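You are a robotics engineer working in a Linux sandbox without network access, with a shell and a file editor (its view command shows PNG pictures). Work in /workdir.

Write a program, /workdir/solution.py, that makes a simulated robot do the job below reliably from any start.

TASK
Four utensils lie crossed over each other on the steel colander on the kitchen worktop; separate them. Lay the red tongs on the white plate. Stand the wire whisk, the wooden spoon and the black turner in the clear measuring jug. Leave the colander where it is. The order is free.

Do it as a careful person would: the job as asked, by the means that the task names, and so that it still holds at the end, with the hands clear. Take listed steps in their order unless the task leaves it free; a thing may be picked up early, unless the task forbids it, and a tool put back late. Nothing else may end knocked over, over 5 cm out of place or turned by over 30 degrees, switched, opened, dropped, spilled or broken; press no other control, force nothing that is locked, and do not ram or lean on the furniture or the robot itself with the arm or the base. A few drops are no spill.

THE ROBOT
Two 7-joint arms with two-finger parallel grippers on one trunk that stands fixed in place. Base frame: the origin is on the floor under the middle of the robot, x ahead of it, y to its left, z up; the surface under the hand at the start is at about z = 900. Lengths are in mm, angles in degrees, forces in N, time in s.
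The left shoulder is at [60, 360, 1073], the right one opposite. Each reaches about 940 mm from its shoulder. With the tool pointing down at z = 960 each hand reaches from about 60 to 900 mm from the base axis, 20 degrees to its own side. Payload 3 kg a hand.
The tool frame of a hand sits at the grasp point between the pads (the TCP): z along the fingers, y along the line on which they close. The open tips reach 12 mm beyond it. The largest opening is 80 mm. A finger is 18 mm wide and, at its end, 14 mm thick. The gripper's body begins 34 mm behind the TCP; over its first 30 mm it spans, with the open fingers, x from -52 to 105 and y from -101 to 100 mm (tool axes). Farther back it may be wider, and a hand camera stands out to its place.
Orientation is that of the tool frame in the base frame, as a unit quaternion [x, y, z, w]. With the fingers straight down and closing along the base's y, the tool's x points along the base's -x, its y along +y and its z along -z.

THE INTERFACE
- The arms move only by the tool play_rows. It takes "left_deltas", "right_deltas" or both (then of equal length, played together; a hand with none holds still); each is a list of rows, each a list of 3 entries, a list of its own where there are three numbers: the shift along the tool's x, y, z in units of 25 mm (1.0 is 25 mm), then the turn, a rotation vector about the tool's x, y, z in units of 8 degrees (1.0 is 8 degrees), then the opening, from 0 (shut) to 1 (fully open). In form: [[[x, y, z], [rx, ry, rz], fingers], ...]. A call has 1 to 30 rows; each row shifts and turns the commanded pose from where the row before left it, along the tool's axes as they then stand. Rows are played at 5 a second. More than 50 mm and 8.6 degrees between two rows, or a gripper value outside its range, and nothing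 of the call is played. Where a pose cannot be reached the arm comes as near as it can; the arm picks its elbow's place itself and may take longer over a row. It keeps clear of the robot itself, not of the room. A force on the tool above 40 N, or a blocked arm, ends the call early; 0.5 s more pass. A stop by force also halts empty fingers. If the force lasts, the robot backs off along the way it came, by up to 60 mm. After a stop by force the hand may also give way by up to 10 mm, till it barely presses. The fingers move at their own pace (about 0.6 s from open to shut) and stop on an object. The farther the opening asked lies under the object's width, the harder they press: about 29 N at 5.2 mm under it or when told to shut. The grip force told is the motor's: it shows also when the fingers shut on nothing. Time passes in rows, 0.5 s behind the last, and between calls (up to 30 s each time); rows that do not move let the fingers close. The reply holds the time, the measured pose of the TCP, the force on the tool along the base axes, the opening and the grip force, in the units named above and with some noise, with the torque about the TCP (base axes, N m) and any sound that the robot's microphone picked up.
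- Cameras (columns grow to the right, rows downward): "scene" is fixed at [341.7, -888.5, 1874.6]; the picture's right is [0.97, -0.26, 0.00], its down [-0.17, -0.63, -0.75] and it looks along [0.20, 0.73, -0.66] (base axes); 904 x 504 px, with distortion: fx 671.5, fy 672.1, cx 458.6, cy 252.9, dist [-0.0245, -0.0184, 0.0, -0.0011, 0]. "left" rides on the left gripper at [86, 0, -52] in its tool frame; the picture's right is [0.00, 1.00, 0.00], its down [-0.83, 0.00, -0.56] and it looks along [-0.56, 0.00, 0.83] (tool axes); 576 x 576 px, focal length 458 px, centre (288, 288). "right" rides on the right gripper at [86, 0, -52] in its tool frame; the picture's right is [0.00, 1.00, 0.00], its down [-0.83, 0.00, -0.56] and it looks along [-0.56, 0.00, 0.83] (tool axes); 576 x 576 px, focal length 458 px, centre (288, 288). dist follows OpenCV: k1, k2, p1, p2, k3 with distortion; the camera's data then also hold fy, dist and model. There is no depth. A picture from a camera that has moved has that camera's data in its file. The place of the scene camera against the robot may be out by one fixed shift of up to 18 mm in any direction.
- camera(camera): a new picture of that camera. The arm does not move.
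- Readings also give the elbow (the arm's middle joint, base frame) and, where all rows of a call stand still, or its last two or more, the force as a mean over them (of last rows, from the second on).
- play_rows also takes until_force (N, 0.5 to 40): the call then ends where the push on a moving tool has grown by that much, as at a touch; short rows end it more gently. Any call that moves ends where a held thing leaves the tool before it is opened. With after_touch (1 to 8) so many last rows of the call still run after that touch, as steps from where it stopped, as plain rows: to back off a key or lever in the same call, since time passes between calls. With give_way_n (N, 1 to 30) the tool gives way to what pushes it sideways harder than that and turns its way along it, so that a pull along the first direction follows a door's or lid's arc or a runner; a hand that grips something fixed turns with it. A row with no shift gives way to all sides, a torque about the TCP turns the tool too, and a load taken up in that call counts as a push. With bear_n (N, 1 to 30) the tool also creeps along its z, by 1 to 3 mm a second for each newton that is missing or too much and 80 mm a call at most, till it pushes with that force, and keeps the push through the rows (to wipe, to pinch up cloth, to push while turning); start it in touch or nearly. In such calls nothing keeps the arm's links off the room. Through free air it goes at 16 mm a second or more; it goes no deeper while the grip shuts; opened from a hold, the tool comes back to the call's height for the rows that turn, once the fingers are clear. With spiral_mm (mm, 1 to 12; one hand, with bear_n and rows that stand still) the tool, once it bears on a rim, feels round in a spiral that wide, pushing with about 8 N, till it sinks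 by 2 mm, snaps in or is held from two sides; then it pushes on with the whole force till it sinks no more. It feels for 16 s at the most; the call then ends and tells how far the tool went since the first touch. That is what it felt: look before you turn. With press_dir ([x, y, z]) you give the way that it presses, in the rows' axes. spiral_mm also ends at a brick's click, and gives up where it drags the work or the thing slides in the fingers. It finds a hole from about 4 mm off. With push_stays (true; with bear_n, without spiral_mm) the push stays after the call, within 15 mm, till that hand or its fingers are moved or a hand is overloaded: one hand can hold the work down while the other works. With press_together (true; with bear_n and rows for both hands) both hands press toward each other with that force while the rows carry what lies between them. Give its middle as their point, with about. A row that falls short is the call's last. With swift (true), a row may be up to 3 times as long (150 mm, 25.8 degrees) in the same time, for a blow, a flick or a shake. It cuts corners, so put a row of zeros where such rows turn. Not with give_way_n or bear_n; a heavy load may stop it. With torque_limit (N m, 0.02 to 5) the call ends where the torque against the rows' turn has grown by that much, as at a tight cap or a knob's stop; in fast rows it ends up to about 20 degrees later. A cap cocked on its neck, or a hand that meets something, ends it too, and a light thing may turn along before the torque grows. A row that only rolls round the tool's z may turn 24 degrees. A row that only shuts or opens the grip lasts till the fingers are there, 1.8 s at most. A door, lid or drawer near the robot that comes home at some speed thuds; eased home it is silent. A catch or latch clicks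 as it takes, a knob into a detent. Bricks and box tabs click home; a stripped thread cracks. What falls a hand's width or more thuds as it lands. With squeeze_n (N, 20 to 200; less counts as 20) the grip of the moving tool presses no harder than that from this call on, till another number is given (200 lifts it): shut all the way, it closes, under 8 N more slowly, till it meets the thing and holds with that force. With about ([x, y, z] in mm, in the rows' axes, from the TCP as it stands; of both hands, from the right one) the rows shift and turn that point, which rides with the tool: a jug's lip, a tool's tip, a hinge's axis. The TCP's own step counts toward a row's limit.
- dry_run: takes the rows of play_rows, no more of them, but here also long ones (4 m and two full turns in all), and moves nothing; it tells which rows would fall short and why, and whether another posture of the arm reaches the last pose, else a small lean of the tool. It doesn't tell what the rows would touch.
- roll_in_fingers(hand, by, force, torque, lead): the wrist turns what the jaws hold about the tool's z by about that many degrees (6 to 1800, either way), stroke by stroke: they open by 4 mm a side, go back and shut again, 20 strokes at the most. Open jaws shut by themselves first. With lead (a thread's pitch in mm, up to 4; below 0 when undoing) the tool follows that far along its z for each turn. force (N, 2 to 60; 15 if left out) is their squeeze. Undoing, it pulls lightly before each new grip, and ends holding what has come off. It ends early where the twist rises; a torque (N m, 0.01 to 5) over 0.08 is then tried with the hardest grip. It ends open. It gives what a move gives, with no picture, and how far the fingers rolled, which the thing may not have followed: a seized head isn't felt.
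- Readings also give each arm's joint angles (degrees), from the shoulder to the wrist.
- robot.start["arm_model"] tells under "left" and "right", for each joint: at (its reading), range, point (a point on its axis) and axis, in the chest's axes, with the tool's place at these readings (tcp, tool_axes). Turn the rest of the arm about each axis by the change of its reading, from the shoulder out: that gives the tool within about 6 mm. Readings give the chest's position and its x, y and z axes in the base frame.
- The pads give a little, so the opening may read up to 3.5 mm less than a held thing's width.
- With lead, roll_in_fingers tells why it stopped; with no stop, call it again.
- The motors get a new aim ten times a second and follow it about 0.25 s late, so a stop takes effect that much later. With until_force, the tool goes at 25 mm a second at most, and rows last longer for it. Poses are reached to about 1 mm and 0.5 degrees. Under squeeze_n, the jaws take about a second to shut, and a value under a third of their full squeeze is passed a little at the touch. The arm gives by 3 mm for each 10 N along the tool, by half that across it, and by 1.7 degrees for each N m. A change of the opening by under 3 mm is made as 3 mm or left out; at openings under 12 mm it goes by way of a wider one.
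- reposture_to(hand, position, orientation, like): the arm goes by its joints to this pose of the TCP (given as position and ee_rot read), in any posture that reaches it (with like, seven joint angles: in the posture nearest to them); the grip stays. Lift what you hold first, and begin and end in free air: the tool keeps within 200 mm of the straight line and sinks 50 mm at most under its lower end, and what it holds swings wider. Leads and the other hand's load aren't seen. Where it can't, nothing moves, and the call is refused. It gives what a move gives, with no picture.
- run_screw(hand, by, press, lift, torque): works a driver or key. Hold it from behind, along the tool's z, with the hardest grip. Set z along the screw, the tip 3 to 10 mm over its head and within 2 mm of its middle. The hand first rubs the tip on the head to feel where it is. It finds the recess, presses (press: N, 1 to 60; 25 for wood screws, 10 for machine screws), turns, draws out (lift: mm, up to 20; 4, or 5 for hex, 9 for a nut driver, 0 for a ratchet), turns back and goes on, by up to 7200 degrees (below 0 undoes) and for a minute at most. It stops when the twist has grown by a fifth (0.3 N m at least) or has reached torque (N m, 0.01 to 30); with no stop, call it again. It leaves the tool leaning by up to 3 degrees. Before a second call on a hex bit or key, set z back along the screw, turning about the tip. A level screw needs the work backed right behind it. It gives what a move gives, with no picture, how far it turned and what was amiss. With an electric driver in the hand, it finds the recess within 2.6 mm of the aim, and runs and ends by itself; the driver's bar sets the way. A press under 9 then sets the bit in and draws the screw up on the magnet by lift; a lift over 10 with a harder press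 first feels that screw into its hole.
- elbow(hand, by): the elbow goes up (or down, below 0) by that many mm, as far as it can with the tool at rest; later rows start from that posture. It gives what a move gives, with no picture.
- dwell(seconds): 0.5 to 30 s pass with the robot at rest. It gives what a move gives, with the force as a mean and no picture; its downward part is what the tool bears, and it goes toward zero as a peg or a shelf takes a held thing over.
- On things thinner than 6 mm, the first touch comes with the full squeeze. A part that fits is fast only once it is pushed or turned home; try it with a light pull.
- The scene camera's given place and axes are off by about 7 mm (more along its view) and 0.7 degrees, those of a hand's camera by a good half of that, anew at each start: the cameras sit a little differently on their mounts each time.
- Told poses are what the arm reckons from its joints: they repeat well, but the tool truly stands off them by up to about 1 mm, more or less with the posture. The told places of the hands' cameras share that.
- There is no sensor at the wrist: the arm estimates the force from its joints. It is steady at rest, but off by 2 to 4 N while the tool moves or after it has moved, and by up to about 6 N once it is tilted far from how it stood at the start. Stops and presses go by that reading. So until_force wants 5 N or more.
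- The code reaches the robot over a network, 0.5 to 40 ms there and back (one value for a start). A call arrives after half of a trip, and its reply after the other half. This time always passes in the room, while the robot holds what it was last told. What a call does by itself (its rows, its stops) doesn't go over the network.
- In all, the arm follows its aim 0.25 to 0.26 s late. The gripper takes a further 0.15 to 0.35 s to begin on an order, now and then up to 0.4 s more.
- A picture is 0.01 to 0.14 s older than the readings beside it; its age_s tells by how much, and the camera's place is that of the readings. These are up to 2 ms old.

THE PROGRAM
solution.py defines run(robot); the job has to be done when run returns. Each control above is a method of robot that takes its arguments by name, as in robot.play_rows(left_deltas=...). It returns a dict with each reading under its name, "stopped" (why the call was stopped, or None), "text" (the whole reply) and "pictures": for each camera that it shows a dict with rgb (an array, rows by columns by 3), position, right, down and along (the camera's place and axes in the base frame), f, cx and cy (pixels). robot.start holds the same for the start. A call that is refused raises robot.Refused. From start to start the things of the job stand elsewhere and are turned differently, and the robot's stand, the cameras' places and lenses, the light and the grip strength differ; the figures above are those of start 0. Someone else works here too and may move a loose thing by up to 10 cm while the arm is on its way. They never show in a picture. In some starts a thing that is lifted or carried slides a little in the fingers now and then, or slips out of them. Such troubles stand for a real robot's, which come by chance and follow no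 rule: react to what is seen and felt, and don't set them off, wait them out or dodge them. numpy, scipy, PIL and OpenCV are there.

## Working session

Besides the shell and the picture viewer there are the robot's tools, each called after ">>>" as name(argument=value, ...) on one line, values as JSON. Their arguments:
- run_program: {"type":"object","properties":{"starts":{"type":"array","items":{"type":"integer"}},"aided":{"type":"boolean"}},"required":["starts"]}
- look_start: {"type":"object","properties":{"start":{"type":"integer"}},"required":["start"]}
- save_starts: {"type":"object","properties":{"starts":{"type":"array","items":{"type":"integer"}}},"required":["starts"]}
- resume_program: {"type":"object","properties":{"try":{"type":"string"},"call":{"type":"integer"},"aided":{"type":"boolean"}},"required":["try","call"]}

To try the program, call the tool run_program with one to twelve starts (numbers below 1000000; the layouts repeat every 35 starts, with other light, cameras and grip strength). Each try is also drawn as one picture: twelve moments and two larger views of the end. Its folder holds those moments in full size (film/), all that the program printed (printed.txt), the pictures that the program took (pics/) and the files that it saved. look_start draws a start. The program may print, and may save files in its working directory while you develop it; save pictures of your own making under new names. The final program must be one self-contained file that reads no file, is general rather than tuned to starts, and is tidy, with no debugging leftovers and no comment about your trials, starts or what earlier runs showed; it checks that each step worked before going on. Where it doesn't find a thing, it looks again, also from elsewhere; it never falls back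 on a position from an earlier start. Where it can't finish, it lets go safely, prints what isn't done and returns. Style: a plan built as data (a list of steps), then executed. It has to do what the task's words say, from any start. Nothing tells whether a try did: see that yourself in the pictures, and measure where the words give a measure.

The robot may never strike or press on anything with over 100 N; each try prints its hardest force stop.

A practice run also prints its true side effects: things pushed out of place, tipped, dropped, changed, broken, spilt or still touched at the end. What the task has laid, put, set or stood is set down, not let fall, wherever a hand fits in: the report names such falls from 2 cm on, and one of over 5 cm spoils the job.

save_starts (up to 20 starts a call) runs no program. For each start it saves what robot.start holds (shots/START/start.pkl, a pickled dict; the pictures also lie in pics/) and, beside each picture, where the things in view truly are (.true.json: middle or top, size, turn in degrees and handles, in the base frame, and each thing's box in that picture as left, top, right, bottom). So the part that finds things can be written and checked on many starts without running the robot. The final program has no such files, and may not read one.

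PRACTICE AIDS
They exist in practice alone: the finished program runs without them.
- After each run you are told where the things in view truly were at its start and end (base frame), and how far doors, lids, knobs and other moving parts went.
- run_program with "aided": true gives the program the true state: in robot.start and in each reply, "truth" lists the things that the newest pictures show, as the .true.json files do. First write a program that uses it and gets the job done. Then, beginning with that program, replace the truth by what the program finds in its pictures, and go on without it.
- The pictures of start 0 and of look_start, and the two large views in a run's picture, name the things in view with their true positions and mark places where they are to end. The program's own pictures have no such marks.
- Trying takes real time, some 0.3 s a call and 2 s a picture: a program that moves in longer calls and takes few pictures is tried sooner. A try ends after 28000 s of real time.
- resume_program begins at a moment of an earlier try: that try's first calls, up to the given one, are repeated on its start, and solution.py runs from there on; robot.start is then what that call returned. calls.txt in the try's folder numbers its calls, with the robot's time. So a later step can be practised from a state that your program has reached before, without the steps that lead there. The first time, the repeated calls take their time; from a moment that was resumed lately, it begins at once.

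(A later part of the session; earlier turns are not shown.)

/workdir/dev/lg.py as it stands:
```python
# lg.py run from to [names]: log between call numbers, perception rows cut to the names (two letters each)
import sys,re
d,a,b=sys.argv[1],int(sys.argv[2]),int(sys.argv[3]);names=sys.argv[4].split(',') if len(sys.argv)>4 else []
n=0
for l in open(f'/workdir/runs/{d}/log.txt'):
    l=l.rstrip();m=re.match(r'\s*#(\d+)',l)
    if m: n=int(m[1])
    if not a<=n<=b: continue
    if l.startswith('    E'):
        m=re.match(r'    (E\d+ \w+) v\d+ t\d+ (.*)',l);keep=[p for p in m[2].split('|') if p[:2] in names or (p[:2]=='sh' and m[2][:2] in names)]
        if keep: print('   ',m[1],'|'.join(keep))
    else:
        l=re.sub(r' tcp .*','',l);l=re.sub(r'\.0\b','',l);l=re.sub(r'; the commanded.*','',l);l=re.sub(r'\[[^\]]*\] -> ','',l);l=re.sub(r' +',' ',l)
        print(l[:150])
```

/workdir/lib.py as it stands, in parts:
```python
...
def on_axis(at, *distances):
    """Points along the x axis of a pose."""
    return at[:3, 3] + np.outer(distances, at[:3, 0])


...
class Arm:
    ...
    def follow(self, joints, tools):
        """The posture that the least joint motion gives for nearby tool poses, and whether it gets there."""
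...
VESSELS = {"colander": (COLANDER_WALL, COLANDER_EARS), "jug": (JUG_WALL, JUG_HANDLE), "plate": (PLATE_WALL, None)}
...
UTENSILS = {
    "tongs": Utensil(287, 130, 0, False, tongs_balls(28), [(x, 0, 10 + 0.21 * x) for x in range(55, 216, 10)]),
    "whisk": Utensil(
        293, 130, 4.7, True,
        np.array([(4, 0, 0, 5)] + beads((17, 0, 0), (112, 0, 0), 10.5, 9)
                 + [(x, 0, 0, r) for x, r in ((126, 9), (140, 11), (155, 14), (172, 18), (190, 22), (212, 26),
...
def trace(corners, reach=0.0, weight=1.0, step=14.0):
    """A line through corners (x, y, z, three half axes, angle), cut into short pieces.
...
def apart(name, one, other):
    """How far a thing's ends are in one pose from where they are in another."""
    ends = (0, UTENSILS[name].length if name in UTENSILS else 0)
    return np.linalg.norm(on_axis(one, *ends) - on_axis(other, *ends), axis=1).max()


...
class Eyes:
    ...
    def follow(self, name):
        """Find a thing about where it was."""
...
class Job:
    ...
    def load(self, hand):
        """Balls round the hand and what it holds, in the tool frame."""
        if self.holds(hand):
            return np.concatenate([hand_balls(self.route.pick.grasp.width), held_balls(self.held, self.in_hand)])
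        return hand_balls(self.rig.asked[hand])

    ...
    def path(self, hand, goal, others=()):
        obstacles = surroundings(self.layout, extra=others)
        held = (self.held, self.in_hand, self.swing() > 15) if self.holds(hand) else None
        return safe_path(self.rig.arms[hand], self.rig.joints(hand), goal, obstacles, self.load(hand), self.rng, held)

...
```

```bash
cd /workdir && python3 dev/lg.py 022_start57 50 165 wh,ju; echo ======; python3 dev/lg.py 022_start1002 120 230 tu
```

```text
 #51 t111 play_rows moved tongs [615, 113, 939] z [924, 954] yaw 170
    E10 fol ju e149,64 q11/1.3>14/1.3|wh e3,15 q53/0.6
#55 t113 inspect tongs
    E11 fol ju? e149,64 q10/1.7>15/1.5|wh e3,15 q54/0.6
#64 t126 choose_route whisk
 route r240p-10r-40:2.5 jug 2 cpu 12 [ 14. 25. 160.]
#64 t126 approach whisk
 #71 t152 reposture_to moved jug [599, -157, 972] z [900, 1045] yaw -109
 #72 t154 reposture_to moved jug [671, -146, 972] z [900, 1045] yaw -77
 #73 t156 reposture_to moved jug [674, -146, 972] z [900, 1045] yaw -75
    E12 fol ju! e178,17 q8/0.8>7/1.2|wh e4,16 q59/1.3
#79 t160 grip whisk
#82 t169 lift whisk
 #83 t171 inhand whisk [178. -1. 35. 97. -1. 26.] w 53.1
    E13 fin wh e4,17 q56/0.6|shift h2 [-0. -2.  3.  1.  1. -2.]
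    E14 fol ju? e178,17 q-8/0.1
 width 53.1 of 58
#87 t172 put whisk
 #88 t178 inhand whisk [177. -1. 38. 97. -1. 27.] w 53.1
 #92 t190 inhand whisk [175. 0. 47. 95. -1. 33.] w 53.1
 #94 t193 inhand whisk [173. 1. 52. 94. 0. 35.] w 53.1
 #96 t196 inhand whisk [171. 0. 59. 93. -0. 38.] w 53
 #96 t196 reposture_to moved jug [673, -143, 972] z [900, 1045] yaw -66
 #97 t197 inhand whisk [167. 1. 68. 91. 0. 43.] w 52.9
    E15 fin wh e5,18 q62/1.3|shift UNSURE h2 [-11.   1.  46.   7.  -1. -14.]
    E16 fin wh e6,18 q60/2.2|shift UNSURE h2 [-12.   1.  46.   7.  -1. -14.]
    E17 fol ju! e174,8 q6/2.4>15/2.3
 TROUBLE the jug is no longer where it was
#107 t212 choose_place whisk
 route r240p-10r-40:2.5 jug 1.5 cpu 5 [ 0. 28. 160.]
#107 t212 put whisk
    E18 fin wh e7,21 q55/1.4|shift h2 [-1.  2.  4.  0. -0.  0.]
    E19 fol ju? e174,8 q9/1.4>14/1.4
 #113 t225 inhand whisk [167. 2. 72. 90. 1. 44.] w 52.9
    E20 fin wh e5,18 q54/1.3|shift h2 [-1. -1.  1. -0. -1. -1.]
    E21 fol ju! e174,8 q7/1.4>15/1.4
 TROUBLE the jug is no longer where it was
#118 t236 choose_place whisk
 route r240p-10r-40:2.5 spare spot 0.9 cpu 5 [ 0. 0. 131.]
#118 t236 put whisk
 #119 t242 inhand whisk [165. 2. 76. 89. 0. 46.] w 52.9
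 #127 t256 inhand whisk [163. 2. 79. 88. 0. 49.] w 52.9
 #128 t258 inhand whisk [176. -1. 49. 96. -1. 33.] w 52.6
 #128 t258 reposture_to moved jug [677, -149, 975] z [895, 1055] yaw -72
    E22 fin wh e6,21 q61/1.4|shift UNSURE h2 [ 14.  -2. -31.  -1.   0.   8.]
    E23 fin wh e6,20 q61/2.3|shift UNSURE h1 [ 12.  -1. -33.  -3.   0.   7.]
    E24 fol ju e185,24 m10 q12/0.9>7/1.8
 #136 t272 inhand whisk [177. -1. 46. 97. -1. 31.] w 52.5
 #137 STOPPED stopped in row 2 (right hand): the force on the tool changed by as much as was asked
 #137 t274 inhand whisk [183. -5. 8. 102. -2. 11.] w 52.4
 #137 t274 play_rows moved jug [680, -146, 974] z [897, 1052] yaw -71
 TROUBLE the right arm was stopped: stopped in row 2 (right hand): the force on the tool changed by as much as was asked
 #138 t275 inhand whisk [178. -1. 42. 98. -1. 29.] w 52.2
 #138 t275 play_rows moved jug [677, -142, 973] z [900, 1045] yaw -69
#138 t275 choose_place whisk
 route r240p-10r-40:2.5 spare spot 0.3 cpu 5 [ 0. 0. 96.]
#138 t275 put whisk
 #141 t284 inhand whisk [157. 5. 94. 85. 3. 56.] w 52
    E25 fin wh e5,19 q56/1.3|shift UNSURE h2 [-26.   7.  59.   7.  -1. -14.]
    E26 fin wh e5,18 q61/2.2|shift UNSURE h2 [-27.   7.  60.   7.  -1. -14.]
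    E27 fol ju? e180,19 q4/0.4>8/0.9
#148 t294 choose_place whisk
 route r240p-10r-40:2.5 spare spot 0.4 cpu 5 [ 0. 0. 163.]
    E28 fin wh e4,19 q45/1.2|shift h1 [ 2. -1. -0.  2.  1. -0.]
    E29 fol ju e198,17 m19 q17/0.3>18/1.1
    E30 fin wh e5,20 q57/1.1|shift h1 [-0. -1. -0. -1. -1.  0.]
    E31 fol ju e198,17 q14/0.4>18/0.5
 #161 t329 inhand whisk [182. -3. 32. 101. -2. 25.] w 51.6
 #161 t329 play_rows moved jug [679, -139, 972] z [900, 1045] yaw -67
    E32 fol ju! e197,17 q6/0.6>18/0.7|wh e7,23 m7 q56/1.5
======
#138 t253 inspect whisk
    E32 fol tu e1,4 q55/0.5
#143 t258 choose_route spoon
 route r201p-20r0:0.5 jug 2.3 cpu 5 [ 20. -20. 160.]
#143 t258 approach spoon
    E33 fol tu e5,5 m5 q55/1.3
#157 t293 grip spoon
#160 t300 lift spoon
 #161 t302 inhand spoon [104. -1. 38. 49. -1. 17.] w 9.6
    E35 fol tu e9,7 m4 q57/1.4
 width 9.6 of 12
#165 t303 put spoon
 #171 t320 inhand spoon [108. -1. 35. 51. -1. 16.] w 9.6
    E37 fol tu e4,5 m5 q52/1.3
    E39 fol tu e3,5 q53/1.3
    E41 fol tu e3,5 q52/1.3
 #186 t346 play_rows moved spoon [626, -170, 1029] z [892, 1167] yaw -42
    E42 fol tu e3,5 q51/1.3
#190 t348 inspect spoon
    E43 fol tu e3,6 q53/1.3
#197 t358 choose_route turner
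 CHANGE it is hard to reach the turner
 route r201p-20r0:0.5 jug 2.3 cpu 2 [ 20. -20. 160.]
#197 t358 choose_route turner
 TROUBLE no hand can take the turner now
 route r201p-20r0:0.5 jug 2.3 cpu 2 [ 20. -20. 160.]
#197 t358 survey
    E45 upd tu e3,2 m5 q49/3.9>19/3.8
    E46 adj tu e2,1 q
#211 t379 choose_route turner
 TROUBLE no hand can take the turner now
 route r201p-20r0:0.5 jug 2.3 cpu 2 [ 20. -20. 160.]
#211 t379 survey
    E48 upd tu e1,1 q55/5.0>23/4.8
    E49 adj tu e1,2 q
#225 t423 choose_route turner
 TROUBLE no hand can take the turner now
 route r201p-20r0:0.5 jug 2.3 cpu 2 [ 20. -20. 160.]
#225 t423 survey
    E51 upd tu e2,3 q56/5.1>21/5.2
    E52 adj tu e2,3 q
```

```bash
cd /workdir && python3 dev/lg.py 022_start92 75 335 wh,sp
```

```text
 #75 t152 inhand whisk [144. -0. 135. 83. -7. 81.] w 47
 #76 t154 inhand whisk [ 94. -1. 174. 55. -6. 103.] w 46.8
    E13 fin wh e5,21 q67/1.0|shift UNSURE h4 [-96.   2.  97.  25.  -0. -17.]
    E14 fin wh e6,18 q66/2.0|shift UNSURE h2 [-95.  -3. 100.  27.   0. -15.]
    E15 fol sp e3,3 q68/1.6
 #85 t170 inhand whisk [ 88. -0. 177. 52. -6. 104.] w 46.8
    E16 fin wh e6,17 q64/1.1|shift h1 [-8.  1.  4.  1.  0. -0.]
    E17 fin wh e4,19 q65/2.0|shift h3 [-9.  4.  4.  1.  0. -1.]
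    E18 fol sp e2,3 q66/1.8
 width 46.8 of 58
#93 t177 put whisk
#93 t177 choose_place whisk
 route l251p-30r20:2.7 jug 2.4 cpu 5 [-18. -18. 160.]
 #94 t188 inhand whisk [ 83. -0. 179. 49. -6. 106.] w 46.8
 #98 t201 inhand whisk [ 80. -1. 181. 48. -6. 107.] w 46.8
 #100 t205 inhand whisk [ 77. -3. 187. 46. -7. 112.] w 45.2
    E19 fin wh e8,18 q61/1.1|shift UNSURE h5 [-19.  -7.   9.   6.  -0.  -1.]
 #109 STOPPED stopped (right hand): the arm was blocked
 TROUBLE the right arm was stopped: stopped (right hand): the arm was blocked
#110 t218 choose_place whisk
 route l251p-30r20:2.7 jug 2.3 cpu 5 [-22. -13. 160.]
#110 t218 put whisk
    E20 fin wh e6,21 q52/1.3|shift h3 [2. 2. 2. 1. 0. 2.]
 #124 t241 inhand whisk [ 73. -3. 188. 45. -8. 113.] w 45.2
    E21 fin wh e4,20 q56/2.3|shift h2 [1. 3. 3. 3. 1. 3.]
    E22 fol sp e2,3 q58/1.2
    E23 fin wh e5,19 q56/1.0|shift h2 [-2. -1.  2.  0. -0.  1.]
    E24 fin wh e5,19 q60/2.0|shift h1 [-3. -2.  2.  0. -0.  1.]
    E25 fol sp e3,4 q59/1.3
 #137 t268 inhand whisk [ 70. -3. 189. 42. -7. 113.] w 45.2
    E26 fin wh e5,17 q60/1.2|shift h2 [-1.  1.  0. -1.  0. -0.]
    E27 fin wh e6,20 q58/2.1|shift h2 [-3. -0. -1. -0.  1. -2.]
    E28 fol sp e2,4 q69/1.2
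 #145 t285 play_rows moved whisk [570, -134, 1028] z [882, 1174] yaw 168
    E29 fol sp e2,4 q53/0.8|wh! e46,134 q-0/1.7>32/1.4
#149 t287 inspect whisk
    E30 fol sp e2,3 q59/1.1|wh! e46,134 q-1/2.2>26/2.0
 TROUBLE the whisk is no longer where it was
#154 t296 survey
    E32 upd sp e2,3 q67/4.2>39/4.3|wh e17,23 m145 q3/3.9>30/3.8>9/5.4>30/3.9>13/2.7>9/3.7>9/5.4>34/3.8>24/4.1
    E33 adj sp e2,3 q|wh e16,19 m6 q
#170 t320 choose_route spoon
 route r181p-30r10:0.4 jug 3 cpu 4 [ 17. -17. 160.]
#170 t320 approach spoon
    E34 fol sp e2,4 q59/1.4|wh! e16,19 q3/0.6>16/0.6
#187 t376 grip spoon
#190 t387 lift spoon
 #191 t389 inhand spoon [77. 1. 46. 26. 1. 16.] w 10.2
    E35 fin sp e1,3 q67/1.1|shift h1 [-2.  1.  0. -1. -1. -2.]
    E36 fol wh! e16,19 q2/0.6>15/0.6
 width 10.2 of 12
#195 t391 put spoon
    E37 fin sp e1,4 q74/1.4|shift h1 [ 0. -1.  0. -1.  0.  2.]
    E38 fol wh e16,19 q27/1.3>32/1.2
    E39 fin sp e4,7 q67/1.4|shift h2 [-0. -1. -3. -2.  0. -1.]
    E40 fol wh e20,19 m6 q23/1.2>32/1.1
    E41 fin sp e4,6 q57/1.3|shift h1 [ 1. -0.  1.  1.  0.  2.]
    E42 fol wh e23,21 q31/1.1>36/1.1
 #218 t440 play_rows moved whisk [569, -137, 1028] z [882, 1174] yaw 170
 #218 t440 play_rows moved spoon [645, -152, 1033] z [892, 1174] yaw -46
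    E43 fol sp e4,8 m47 q63/1.5|wh e25,25 q39/1.2>38/1.2
#222 t442 inspect spoon
    E44 fol sp e4,7 q46/2.1|wh e25,25 q25/2.1>24/2.1
#229 t452 choose_route turner
 CHANGE it is hard to reach the turner
 route r181p-30r10:0.4 jug 3 cpu 2 [ 17. -17. 160.]
#229 t452 choose_route turner
 TROUBLE no hand can take the turner now
 route r181p-30r10:0.4 jug 3 cpu 2 [ 17. -17. 160.]
#229 t452 survey
    E46 upd sp e5,7 q48/3.8>40/3.9|wh e25,25 q26/4.0>27/4.0>3/5.3>26/4.1>14/3.0>18/3.1>3/5.3>28/4.0>27/4.0
    E47 adj sp e5,8 q|wh e13,23 m15 q
#244 t475 choose_route turner
 TROUBLE no hand can take the turner now
 route r181p-30r10:0.4 jug 3 cpu 2 [ 17. -17. 160.]
#244 t475 survey
    E49 upd sp e129,125 m133 q24/1.0>21/1.9>11/4.9>33/0.8>13/4.4>15/4.2>7/4.2>7/4.3>10/4.2|wh e13,23 q22/1.4>32/1.8>25/4.2>32/1.7>18/3.1>19/2.9>21/4.2>22/3.6>17/4.6
    E50 adj sp e127,134 m11 q|wh e18,25 m11 q
#262 t526 choose_route spoon
 route l203p-30r-30:1.3 jug 1.9 cpu 4 [ 17. 17. 160.]
#262 t526 approach spoon
    E51 fol sp e1,4 m131 q19/0.7>50/2.0|wh e18,26 q29/1.8>32/1.8
 CHANGE the spoon does not lie as it seemed to
#272 t568 choose_route turner
 TROUBLE no hand can take the turner now
 route l203p-30r-30:1.3 jug 1.9 cpu 2 [ 17. 17. 160.]
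#272 t568 survey
    E53 upd sp e1,3 q47/3.9>34/3.9|wh e40,32 m33 q34/3.4>28/3.6>10/3.8>28/3.6>16/2.6>17/2.2>10/3.7>28/3.6>21/3.5
    E54 adj sp e2,3 q|wh e35,29 m6 q
#288 t593 choose_route turner
 TROUBLE no hand can take the turner now
 route l203p-30r-30:1.3 jug 1.9 cpu 2 [ 17. 17. 160.]
#288 t593 survey
    E56 upd sp e521,398 m519 q1/0.2>8/2.7>7/4.5>-34/1.9>11/3.9>14/3.7>28/2.3>35/2.6|wh? e35,29 q12/0.2>3/3.0>7/4.7>13/2.4>20/2.4>20/2.4>19/3.8>8/4.2>4/5.0
    E57 adj sp e527,390 m13 q|wh? e46,30 m22 q
#299 t634 choose_route spoon
 CHANGE it is hard to reach the spoon
 route l203p-30r-30:1.3 jug 1.9 cpu 5 [ 17. 17. 160.]
#299 t634 choose_route whisk
 route r140p0r0:0 spare spot 1 cpu 6 [ 0. 0. 70.]
#299 t634 approach whisk
 #309 t681 reposture_to moved whisk [521, -114, 1029] z [890, 1169] yaw -179
 #309 t681 reposture_to moved jug [557, -117, 979] z [896, 1062] yaw -109
 #309 t681 reposture_to moved spoon [593, -112, 1044] z [897, 1191] yaw -46
    E58 fol sp? e575,432 q6/0.4>23/0.6|wh e70,46 m33 q21/1.5>27/1.9
 CHANGE the whisk does not lie as it seemed to
#312 t681 choose_route whisk
 route r140p0r0:0 spare spot 0.9 cpu 6 [ 0. 0. 70.]
#312 t681 approach whisk
 #315 t696 reposture_to moved whisk [499, -107, 1029] z [887, 1171] yaw -175
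 #315 t696 reposture_to moved jug [533, -107, 977] z [897, 1057] yaw -107
 #315 t696 reposture_to moved spoon [572, -102, 1040] z [895, 1185] yaw -40
    E59 fol sp e609,432 q25/0.3>28/0.3|wh? e88,60 q17/1.4>32/2.2
#318 t696 grip whisk
 #319 t703 play_rows moved whisk [489, -103, 1028] z [883, 1173] yaw -174
 #319 t703 play_rows moved jug [518, -102, 974] z [898, 1049] yaw -108
 #319 t703 play_rows moved spoon [561, -99, 1034] z [892, 1175] yaw -37
 #320 t705 play_rows moved whisk [459, -97, 1024] z [884, 1164] yaw -174
 #320 t705 play_rows moved jug [495, -94, 974] z [889, 1058] yaw -106
 #320 t705 play_rows moved spoon [529, -90, 1038] z [893, 1184] yaw -43
 #321 t707 play_rows moved whisk [474, -97, 1028] z [882, 1174] yaw -172
 #321 t707 play_rows moved jug [501, -92, 973] z [899, 1046] yaw -109
 #321 t707 play_rows moved spoon [545, -91, 1031] z [892, 1170] yaw -35
 TROUBLE the fingers shut on nothing at the whisk
 #322 t708 play_rows moved whisk [475, -86, 1028] z [882, 1174] yaw -164
 #322 t708 play_rows moved jug [501, -78, 973] z [899, 1046] yaw -100
 #322 t708 play_rows moved spoon [544, -69, 1031] z [892, 1171] yaw -25
#323 t710 survey
    E61 upd sp e662,413 q33/1.6>39/1.4|wh! NONE q12/1.3>28/2.1>12/3.3>9/2.5>7/3.1>11/1.9>19/3.0>31/2.3>21/3.0
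    E62 adj sp e654,417 m12 q|wh! NONE q
```

```bash
cd /workdir && python3 dev/lg.py 022_start57 0 50 ju; python3 dev/ev.py 400 022_start57:0:jug 022_start57:1:jug 022_start57:2:jug; cat src/p6_views.py
```

```text
#0 t0 survey
    E0 upd ju e5,1 q46/2.0
    E1 upd ju e3,1 q45/3.0
    E2 adj ju e1,1 q
#15 t24 choose_route tongs
 route l175p-30r0:0.5 plate 0.8 cpu 2 [ 0. 0. 70.]
#15 t24 approach tongs
    E3 fol ju e1,1 q16/0.1
#24 t64 grip tongs
 #27 t72 play_rows moved tongs [892, 32, 1048] z [1027, 1069] yaw 173
#27 t72 lift tongs
 #28 t74 inhand tongs [ 48. -12. 29. 19. -2. 13.] w 10.7
    E5 fol ju e127,163 m127 q22/0.2>22/0.6
 width 10.7 of 46.75
#32 t76 put tongs
#32 t76 choose_place tongs
 route l175p-30r0:0.5 plate 2.6 cpu 1 [ 0. 0. 72.]
    E7 fol ju e115,56 m23 q15/1.3>11/1.4
    E9 fol ju e150,53 m60 q13/1.3>21/1.3

# ---------------------------------------------------------------------------------- outlines

def trace(corners, reach=0.0, weight=1.0, step=14.0):
    """A line through corners (x, y, z, three half axes, angle), cut into short pieces.

    A corner is that point of its ellipsoid which, to the eye, stands out farthest at that angle from the shape's axis.
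    Colours are compared reach mm to either side of the line.  The thing lies on the line's right.
    """
    corners = np.array([(*corner, 0, 0, 0, 0)[:7] for corner in corners], float)
    change = np.diff(corners, axis=0)
    counts = np.maximum(np.linalg.norm(change[:, :3], axis=1) / step, np.abs(change[:, 6]) / 24)
    rows = np.concatenate([np.linspace(a, b, max(round(count), 1), endpoint=False)
                           for a, b, count in zip(corners, corners[1:], counts)] + [corners[-1:]])
    return np.column_stack([rows, np.full(len(rows), reach), weight * (np.arange(len(rows)) < len(rows) - 1)])


def both_sides(corners, *options, **more):
    """A line, and its mirror image about the shape's axis."""
    line = trace(corners, *options, **more)
    back = line[::-1] * [1, -1, 1, 1, 1, 1, -1, 1, 1]
    back[:, 8] = line[:, 8]
    return np.concatenate([line, back])


def arc(radius, height, count, *options, start=180, end=0):
    return both_sides(radius * heading(np.linspace(start, end, count + 1)) + height * UP, *options, step=np.inf)


@dataclass
class Tint:
    """A colour in hues, how much it varies, and how small a step toward it counts in full."""
    colour: tuple
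    spread: tuple
    step: float = 1.0
    strict: float = 0.5     # what it costs if the thing is not of this colour


class Shape:
    """How a thing looks.  freedom: the shifts and turns, in its own frame, that move its outline by about 1 mm."""

    def __init__(self, tint, freedom, *lines, axis=(1, 0, 0)):
        rows = np.concatenate(lines).astype(np.float32)
        self.tint, self.freedom, self.axis = tint, np.array(freedom, float), np.array(axis, np.float32)
        self.centres, self.radii, self.angles = rows[:, :3], rows[:, 3:6], np.radians(rows[:, 6:7])
        self.reach, self.weights = rows[:-1, 7], rows[:-1, 8] / rows[:, 8].sum()
        side = np.where(self.radii.any(1), rows[:, 6], rows[:, 1] - rows[:, 1].mean())
        self.sides = np.column_stack([side[:-1] + side[1:] > 0, side[:-1] + side[1:] <= 0]).astype(np.float32)
        self.middle = (self.centres.min(0) + self.centres.max(0)) / 2

    def seen_from(self, eyes):
        """The corners as each eye sees them, and how squarely it does."""
        sight = unit(self.centres - eyes[:, None])
        lengthwise = sight @ self.axis
        way = (np.cos(self.angles) * (self.axis - lengthwise[..., None] * sight)
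               + np.sin(self.angles) * (sight @ np.cross(self.axis, np.eye(3, dtype=np.float32))))
        square = np.where(self.radii.any(1), np.minimum(4 * (1 - lengthwise ** 2), 1), 1)
        return self.centres + self.radii * unit(self.radii * way), square


def tongs_shape(spread):
    def arm(x, side, *rest):
        return (x, side * (4.0 + spread * (x - 18) / 255), 0, *rest)

    lines = [both_sides([(13, 0, 0, 8, 8, 3, 180), (13, 0, 0, 8, 8, 3, 120)], 1.5)]
    for s in (-1, 1):
        for sense in (1, -1):
            lines += [trace([arm(x, s, *radii, sense * angle) for x, *radii, angle in corners][::sense], reach, step=21)
                      for reach, corners in (
                          (2, [(44, 0, 2.5, 9.5, 90), (190, 0, 2, 9.5, 90)]),
                          (0, [(191, 0, 1.5, 7, 90), (232, 0, 1.5, 6, 90)]),
                          (2.5, [(259, 28, 4, 15, angle) for angle in (130, 105, 90, 75, 50, 0)]))]
    return Shape(Tint((-1.35, 1.2, 0.72), (0.6, 0.3, 0.35)), (1.4, 1, 1, 1.5, 0.5, 0.5), *lines)


def whisk_shape(tinted):
    """The handle mirrors what is round it, so its colour is worth heeding only to tell it from other things."""
    def balloon(share, weight):
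        return both_sides([(x, 0, 0, long * share ** 0.3, share * r, share * r, angle) for x, long, r, angle in (
            (130, 0, 5.5, 90), (152, 0, 10, 90), (180, 0, 18, 90), (204, 0, 24, 90), (230, 53, 27, 93),
            (230, 53, 27, 78), (230, 53, 27, 60), (230, 53, 27, 36))], 0, weight)

    return Shape(
        Tint((-0.35, 0.04, 0.06), (0.9, 0.25, 0.22), strict=0.3), (1.4, 1, 1, 0, 0.5, 0.5),
        both_sides([(11, 0, 0, 1, 10, 10, 180), (11, 0, 0, 1, 10, 10, 90), (117, 0, 0, 0, 10, 10, 90)],
                   3 * tinted, step=10),
        both_sides([(117, 0, 0, 5, 10, 10, 90), (117, 0, 0, 5, 10, 10, 45)], 2 * tinted),
        balloon(1, 1), balloon(0.55, 0.4))


BLACK = Tint((-1.7, 0.08, 0.1), (0.5, 0.22, 0.25))
PAD_LINES = ([(2.5, 40, 12.3), (6, 40, 12.2), (8.5, 49.5, 10.5), (8.5, 49.6, -4.8)],
             [(8.5, 49.6, -4.8), (8.5, 40.2, -4.8)],
             [(-7.9, 40, 5.9), (-7.7, 40, 9.1), (-5.6, 40, 11.6), (-1.6, 40, 12.2)],
             [(8.5, 48.3, -5), (-8.4, 48.2, -5), (-8.4, 40.1, -4.8), (-8.1, 40, 1.5)])
PADS = Shape(BLACK, (1, 1, 1, 0, 0, 0),
             *[both_sides(line, reach, step=2.2) for line, reach in zip(PAD_LINES, (0.8, 0, 0.8, 0.8))])
SHAPES = {
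    "kitchen": Shape(Tint((-0.65, 0.21, 0.6), (0.7, 0.25, 0.25)), (1, 1, 0, 0, 0, 0.2), trace(
        [(9, 3, TOP), (9, WORKTOP[1], TOP), (*WORKTOP, TOP), (WORKTOP[0], 3, TOP), (9, 3, TOP)], 14, step=35)),
    "plate": Shape(Tint((-0.3, 0.03, 0.06), (0.5, 0.25, 0.22)), (1, 1, 0, 0, 0, 0), arc(114, PLATE_RIM - 3, 24, 9)),
    "colander": Shape(
        Tint((-0.9, 0.08, 0.12), (1.2, 0.25, 0.25), strict=0.2), (1, 1, 0, 0, 0, 0.7),
        arc(119.5, 1024, 24, 5), arc(113, 1024, 20, 0, 0.7),
        *[both_sides([(s * x, y, 1022) for x, y in ((120, 30), (136, 29), (144, 24), (146, 14), (146, 0))], step=8)
          for s in (-1, 1)], axis=UP),
    "jug": Shape(
        Tint((-0.4, 0.0, 0.0), (2.0, 0.3, 0.3), step=0.3, strict=0), (1, 1, 0, 0, 0, 1.2),
        arc(59, JUG_RIM, 15, 4, start=140), both_sides([(-72, 0, 1044), (-69, 8, 1044), (-46, 37, 1045)], 4, step=10),
        arc(48, TOP + 3, 12, 4), both_sides([(0, 0, 908, 50, 50, 0, 90), (0, 0, 1030, 58, 58, 0, 90)], 4),
        both_sides([(62, 10, 1039), (82, 10, 1037), (94, 10, 1022), (96, 9, 930)], 0, 0.7), axis=UP),
    "tongs": tongs_shape(27),
    "whisk": whisk_shape(tinted=True),
    "spoon": Shape(
        Tint((-0.8, 0.42, 0.6), (0.7, 0.2, 0.3), step=0.5), (1.4, 1, 1, 3, 0.5, 0.5),
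        both_sides([(5, 0, 0, 5, 6.3, 6.3, 180), (5, 0, 0, 5, 6.3, 6.3, 90), (214, 0, 0, 0, 6.3, 6.3, 90)], 3),
        both_sides([(258, 0, 1.5, 41, 24, 5, angle) for angle in (145, 125, 110, 97, 84, 70, 52, 28, 0)], 3)),
    "turner": Shape(
        BLACK, (1.4, 1, 1, 2, 0.5, 0.5),
        both_sides([(10, 0, 0, 12, 12, 6, 180), (10, 0, 0, 12, 12, 6, 90),
                    (55, 0, 1, 0, 11.5, 7, 90), (119, 0, 2, 0, 9, 6, 90)], 3),
        both_sides([(123, 0, 3.5, 0, 4.7, 2.5, 90), (160, 0, 5, 0, 4.7, 2.5, 90), (192, 0, 3, 0, 4.7, 2.5, 90),
                    (220, 0, -3, 0, 4.7, 2.5, 90)], 2),
        both_sides([(224, 7, -7), (228, 20, -7), (248, 32, -6), (270, 36, -5),
                    (316, 37, -2), (325, 28, -2), (325, 0, -2)], 3)),
}
HELD_SHAPES = {**SHAPES, "tongs": tongs_shape(1), "whisk": whisk_shape(tinted=False)}


# ---------------------------------------------------------------------------------- pictures

def blurred(image, sigma):
    return cv2.GaussianBlur(image, (0, 0), sigma)


def sample(image, spots):
    """The image's values at spots (n, m), given as column + 1j * row; 0 outside."""
    spots = np.ascontiguousarray(spots, np.complex64)
    return cv2.remap(image, spots.view(np.float32).reshape(*spots.shape, 2), None, cv2.INTER_LINEAR)


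def hues(rgb):
    """Lightness, redness and yellowness, on scales that a camera's gains only shift."""
    mix = np.array([(0.3, 0.45, 0.25), (1, -1, 0), (0.5, 0.5, -1)], np.float32)
    return np.log((rgb.astype(np.float32) + 20) / 275) @ mix.T


def thin_edges(colours):
    """Edges one pixel wide, as vectors: their strength, up to 1, at twice their angle."""
    smooth = blurred(colours, 0.8)
    run = cv2.Sobel(smooth, -1, 0, 1, scale=1 / 8) - 1j * cv2.Sobel(smooth, -1, 1, 0, scale=1 / 8)
    double = (run * run).sum(-1)
    power = np.abs(double) + 1e-9
    rows, columns = np.indices(power.shape)
    across = 1j * np.sqrt(double / power)
    crest = np.all([power >= sample(power, columns + 1j * rows + side * across) for side in (-1, 1)], 0)
    edges = 1.4 * crest * double / (power + blurred(power, 3) + 0.008 ** 2 + 6 * np.median(power))
    return np.dstack([edges.real, edges.imag]).astype(np.float32)


class View:
    """A picture without its distortion, its camera's pose, and balls round the robot as it then stood."""

    def __init__(self, name, picture, camera, robot=np.zeros((0, 4))):
        self.name, self.camera, self.robot, self.focal = name, camera, robot, picture["f"]
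        self.centre = complex(picture["cx"] - 0.5, picture["cy"] - 0.5)
        rgb = np.asarray(picture["rgb"])
        if picture.get("dist") is not None:
            lens, plain = (np.array([(self.focal, 0, self.centre.real), (0, fy, self.centre.imag), (0, 0, 1)])
                           for fy in (picture.get("fy", self.focal), self.focal))
            source = cv2.initUndistortRectifyMap(lens, np.array(picture["dist"]), None, plain,
                                                 rgb.shape[1::-1], cv2.CV_32FC1)
            rgb = cv2.remap(rgb, *source, cv2.INTER_CUBIC, borderMode=cv2.BORDER_REPLICATE)
        self.rgb, self.colours, self.edges = rgb, blurred(hues(rgb), 0.7), thin_edges(hues(rgb))
        self.glare = cv2.erode(cv2.inRange(rgb, (251, 201, 0), (255, 255, 255)), np.ones((9, 9), np.uint8)) > 0
        self.maps = {}

    def edges_at(self, spots, sigma):
        """The edges within about sigma pixels of the spots."""
        if sigma not in self.maps:
            wide = blurred(self.edges, sigma) * np.float32(sigma * 2.5)
            size = np.linalg.norm(wide, axis=-1, keepdims=True) + 1e-6
            self.maps[sigma] = (1000 * wide * np.tanh(size) / size).astype(np.int16)
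        return sample(self.maps[sigma], spots) / np.float32(1000)

    def distance_at(self, spots, tint, sigma):
        """How far the colour at the spots is from the tint."""
        if (tint.colour, sigma) not in self.maps:
            off = (self.colours - np.float32(tint.colour)) / np.float32(tint.spread)
            distance = blurred(np.minimum(np.sqrt(dot(off, off)), 4), sigma / 2)
            self.maps[tint.colour, sigma] = cv2.convertScaleAbs(distance * 60)
        return sample(self.maps[tint.colour, sigma], spots) / np.float32(60)

    def project(self, seen):
        """The spots and depths of points given in the camera's frame."""
        depth = np.maximum(seen[..., 2], 1)
        return self.centre + (seen[..., 0] + 1j * seen[..., 1]) * (self.focal / depth), depth

    def cover(self, balls, kitchen):
        """For each pixel, the depth at which the furniture, the robot and these balls begin to hide things."""
        balls = np.concatenate([self.robot, balls])
        spots, depths = self.project(apply(inverse(self.camera), balls[:, :3]))
        image = np.full(self.rgb.shape[:2], 9999, np.float32)
        for i in np.argsort(-depths):
            if depths[i] > balls[i, 3] and abs(spots[i]) < 9999:
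                cv2.circle(image, (round(spots[i].real), round(spots[i].imag)),
                           round(self.focal * balls[i, 3] / depths[i]), float(depths[i]), -1)
        if kitchen is not None:
            rows, columns = np.mgrid[4:image.shape[0]:8, 4:image.shape[1]:8]
            offsets = (columns + 1j * rows - self.centre) / self.focal
            sights = np.dstack([offsets.real, offsets.imag, np.ones(offsets.shape)])
            depths = free_sight(kitchen, self.camera[:3, 3], sights @ self.camera[:3, :3].T).astype(np.float32)
            image = np.minimum(image, cv2.resize(depths, image.shape[::-1], interpolation=cv2.INTER_LINEAR))
        image[self.glare] = 0
        return image

    def pieces(self, shape, poses):
        """The pieces of the shape's outline at each pose: their spots, directions, depths and weights."""
        local = (inverse(self.camera) @ poses).astype(np.float32)
        corners, square = shape.seen_from(-(local[:, None, :3, 3] @ local[:, :3, :3])[:, 0])
        spots, depth = self.project(corners @ np.swapaxes(local[:, :3, :3], 1, 2) + local[:, None, :3, 3])
        run = np.diff(spots, axis=1)
        return spots[:, :-1] + run / 2, run / (np.abs(run) + 1e-6), depth[:, 1:], square[:, 1:] * shape.weights

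    def evidence(self, shape, poses, tolerance, cover):
        """For each pose and each side of the outline: how well the picture bears it out, and how much of it it shows.

        Both come to 1 at most for the two sides together; what is far away counts less.
        """
        spots, run, depth, weight = self.pieces(shape, poses)
        weight *= ((sample(cover, spots) > depth) & (depth > 40)) * np.minimum(500 / depth, 1)
        sigma = 1.7 * 2 ** (min(round(np.log2(1 + (tolerance * self.focal / np.median(depth[::7]) / 1.7) ** 2)), 6) / 2)
        edge, double = self.edges_at(spots, sigma), run * run
        edge = edge[..., 0] * double.real + edge[..., 1] * double.imag
        inward = 1j * run * np.maximum(shape.reach * self.focal / depth, np.float32(0.7 * sigma))
        inside, outside = (self.distance_at(spots + side * inward, shape.tint, sigma) for side in (1, -1))
        colour = np.tanh((outside - inside) / shape.tint.step) / 2 - shape.tint.strict * np.clip(inside - 1.3, 0, 1)
        return np.array([weight * np.where(shape.reach > 0, edge / 2 + colour, edge), weight]) @ shape.sides


def nudges(steps, pivot=np.zeros(3)):
    """Poses from steps (..., 6): a shift, and a rotation vector in degrees about the pivot."""
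    flat = Rotation.from_rotvec(steps[..., 3:].reshape(-1, 3), degrees=True).as_matrix()
    rotation = flat.reshape(*steps.shape[:-1], 3, 3)
    return pose(steps[..., :3] + pivot - rotation @ pivot, rotation)


def climb(rate, spread, rng, rounds=12, count=150):
    """The step for which rate(steps) is highest, sought by drawing steps ever closer round the best."""
    middle, scatter = np.zeros(len(spread)), np.diag(spread)
    for _ in range(rounds):
        steps = middle + rng.normal(size=(count, len(scatter))) @ scatter
        best = steps[np.argsort(-rate(steps))[:count // 7]]
        middle, scatter = best.mean(0), (best - middle) / len(best) ** 0.5
    return middle
```

View /workdir/v/ov.png

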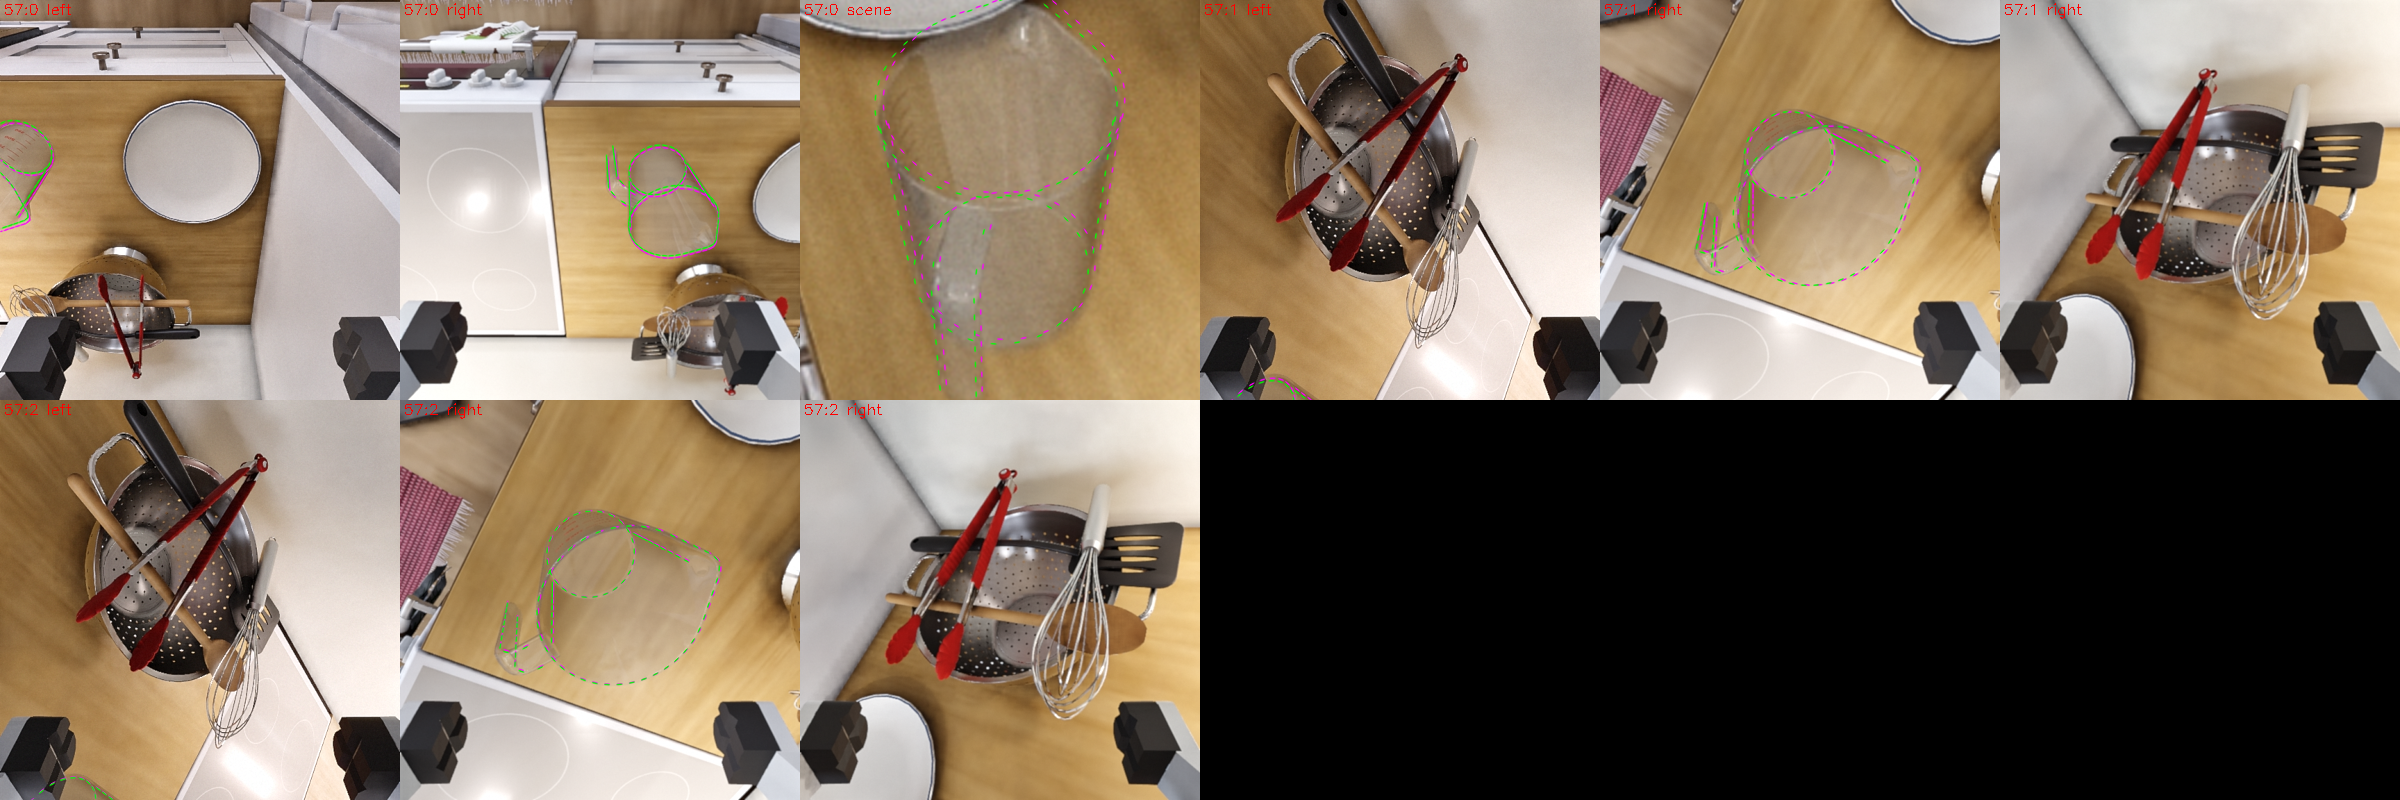

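```bash
cd /workdir && ls runs | grep -c . ; ls runs/*/trace.pkl | sed 's/runs.//;s/_.*//' | uniq -c | tr '\n' ' '; cat > dev/jumps.py <<'E'
# jumps.py RUNPREFIX... : follow() events in which the wide search gave a different pose
import sys,glob,pickle;sys.path.insert(0,'/workdir')
from lib import *
def e(n,at,tr):
    if n in VESSELS: return np.linalg.norm((at-tr)[:2,3])
    L=UTENSILS[n].length;o={'tongs':6,'whisk':4}.get(n,0)
    return np.linalg.norm(on_axis(at,0,L)-on_axis(tr,o,L+o),axis=1).max()
rows=[]
for p in sys.argv[1:]:
  for f in sorted(glob.glob(f'/workdir/runs/{p}*/trace.pkl')):
    for i,E in enumerate(pickle.load(open(f,'rb'))['events']):
        if E['method'] not in('follow_all','update'): continue
        for n,F in E['found'].items():
            if n not in E['before'] or n not in E['truth'] or n==E['held']: continue
            if n not in E['est']: rows.append((n,E['method'][:3],f.split('/')[3][:3]+':'+f.split('/')[3][9:],i,'DROPPED old err %.0f'%e(n,E['before'][n],E['truth'][n]),F));continue
            m=apart(n,E['before'][n],E['est'][n])
            eo,en=e(n,E['before'][n],E['truth'][n]),e(n,E['est'][n],E['truth'][n])
            if m>20 and (n in VESSELS or en>30): rows.append((n,E['method'][:3],f.split('/')[3][:3]+':'+f.split('/')[3][9:],i,f"m{m:.0f} {eo:.0f}->{en:.0f} {'BAD' if en>eo else ''}",F))
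for r in sorted(rows,key=lambda r:r[:2]): print(*r[:5],'>'.join(f'{q*100:.0f}/{s:.1f}' for _,_,s,q in r[5][:5]))
E
python3 dev/jumps.py 015 016 017 018 019 020 022
```

```text
104
      3 008       1 009       8 010       2 011       8 012       8 013       4 014       6 015       8 016       8 020       8 022 jug fol 016:56 23 m34 36->2  7/2.1>19/2.1
jug fol 020:68 3 m52 54->3  4/1.0>38/1.0
jug fol 022:57 5 m127 1->127 BAD 22/0.2>22/0.6
jug fol 022:57 7 m23 127->115  15/1.3>11/1.4
jug fol 022:57 9 m60 115->150 BAD 13/1.3>21/1.3
jug upd 022:1002 53 m20 3->18 BAD 41/0.2>15/1.7
jug upd 022:57 34 m196 197->2  8/0.6>12/1.3>40/1.8
jug upd 022:92 55 m276 1->276 BAD 41/0.3>19/1.6
jug upd 022:92 64 m33 359->334  18/4.0>15/3.9>16/4.0
spoon upd 022:92 49 m133 8->129 BAD 24/1.0>21/1.9>11/4.9>33/0.8>13/4.4
spoon upd 022:92 56 m519 3->521 BAD 1/0.2>8/2.7>7/4.5>-34/1.9>11/3.9
spoon upd 022:92 67 m339 661->566  44/2.2>45/2.6
tongs fol 015:100 13 m40 7->43 BAD 25/0.1
turner fol 016:58 48 m101 92->38  -10/1.4>28/1.1
whisk fol 016:58 48 m22 22->39 BAD 27/1.3>20/2.2
whisk fol 016:59 24 m35 61->41  34/1.9>37/1.8
whisk fol 016:59 39 m25 18->40 BAD 20/0.1
whisk fol 016:61 21 m40 55->32  32/1.6>46/1.3
whisk fol 016:74 75 m117 78->53  19/1.9>40/1.8
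whisk fol 022:1003 47 m33 19->33 BAD 23/0.8>27/1.0
whisk fol 022:1003 52 m22 33->30  31/1.2>27/1.6
whisk fol 022:92 58 m33 83->70  21/1.5>27/1.9
whisk upd 016:74 8 DROPPED old err 226 -1/3.2>11/2.9>20/3.3>5/2.2>7/1.4
whisk upd 022:92 53 m33 26->40 BAD 34/3.4>28/3.6>10/3.8>28/3.6>16/2.6
whisk upd 022:92 61 DROPPED old err 136 12/1.3>28/2.1>12/3.3>9/2.5>7/3.1
```

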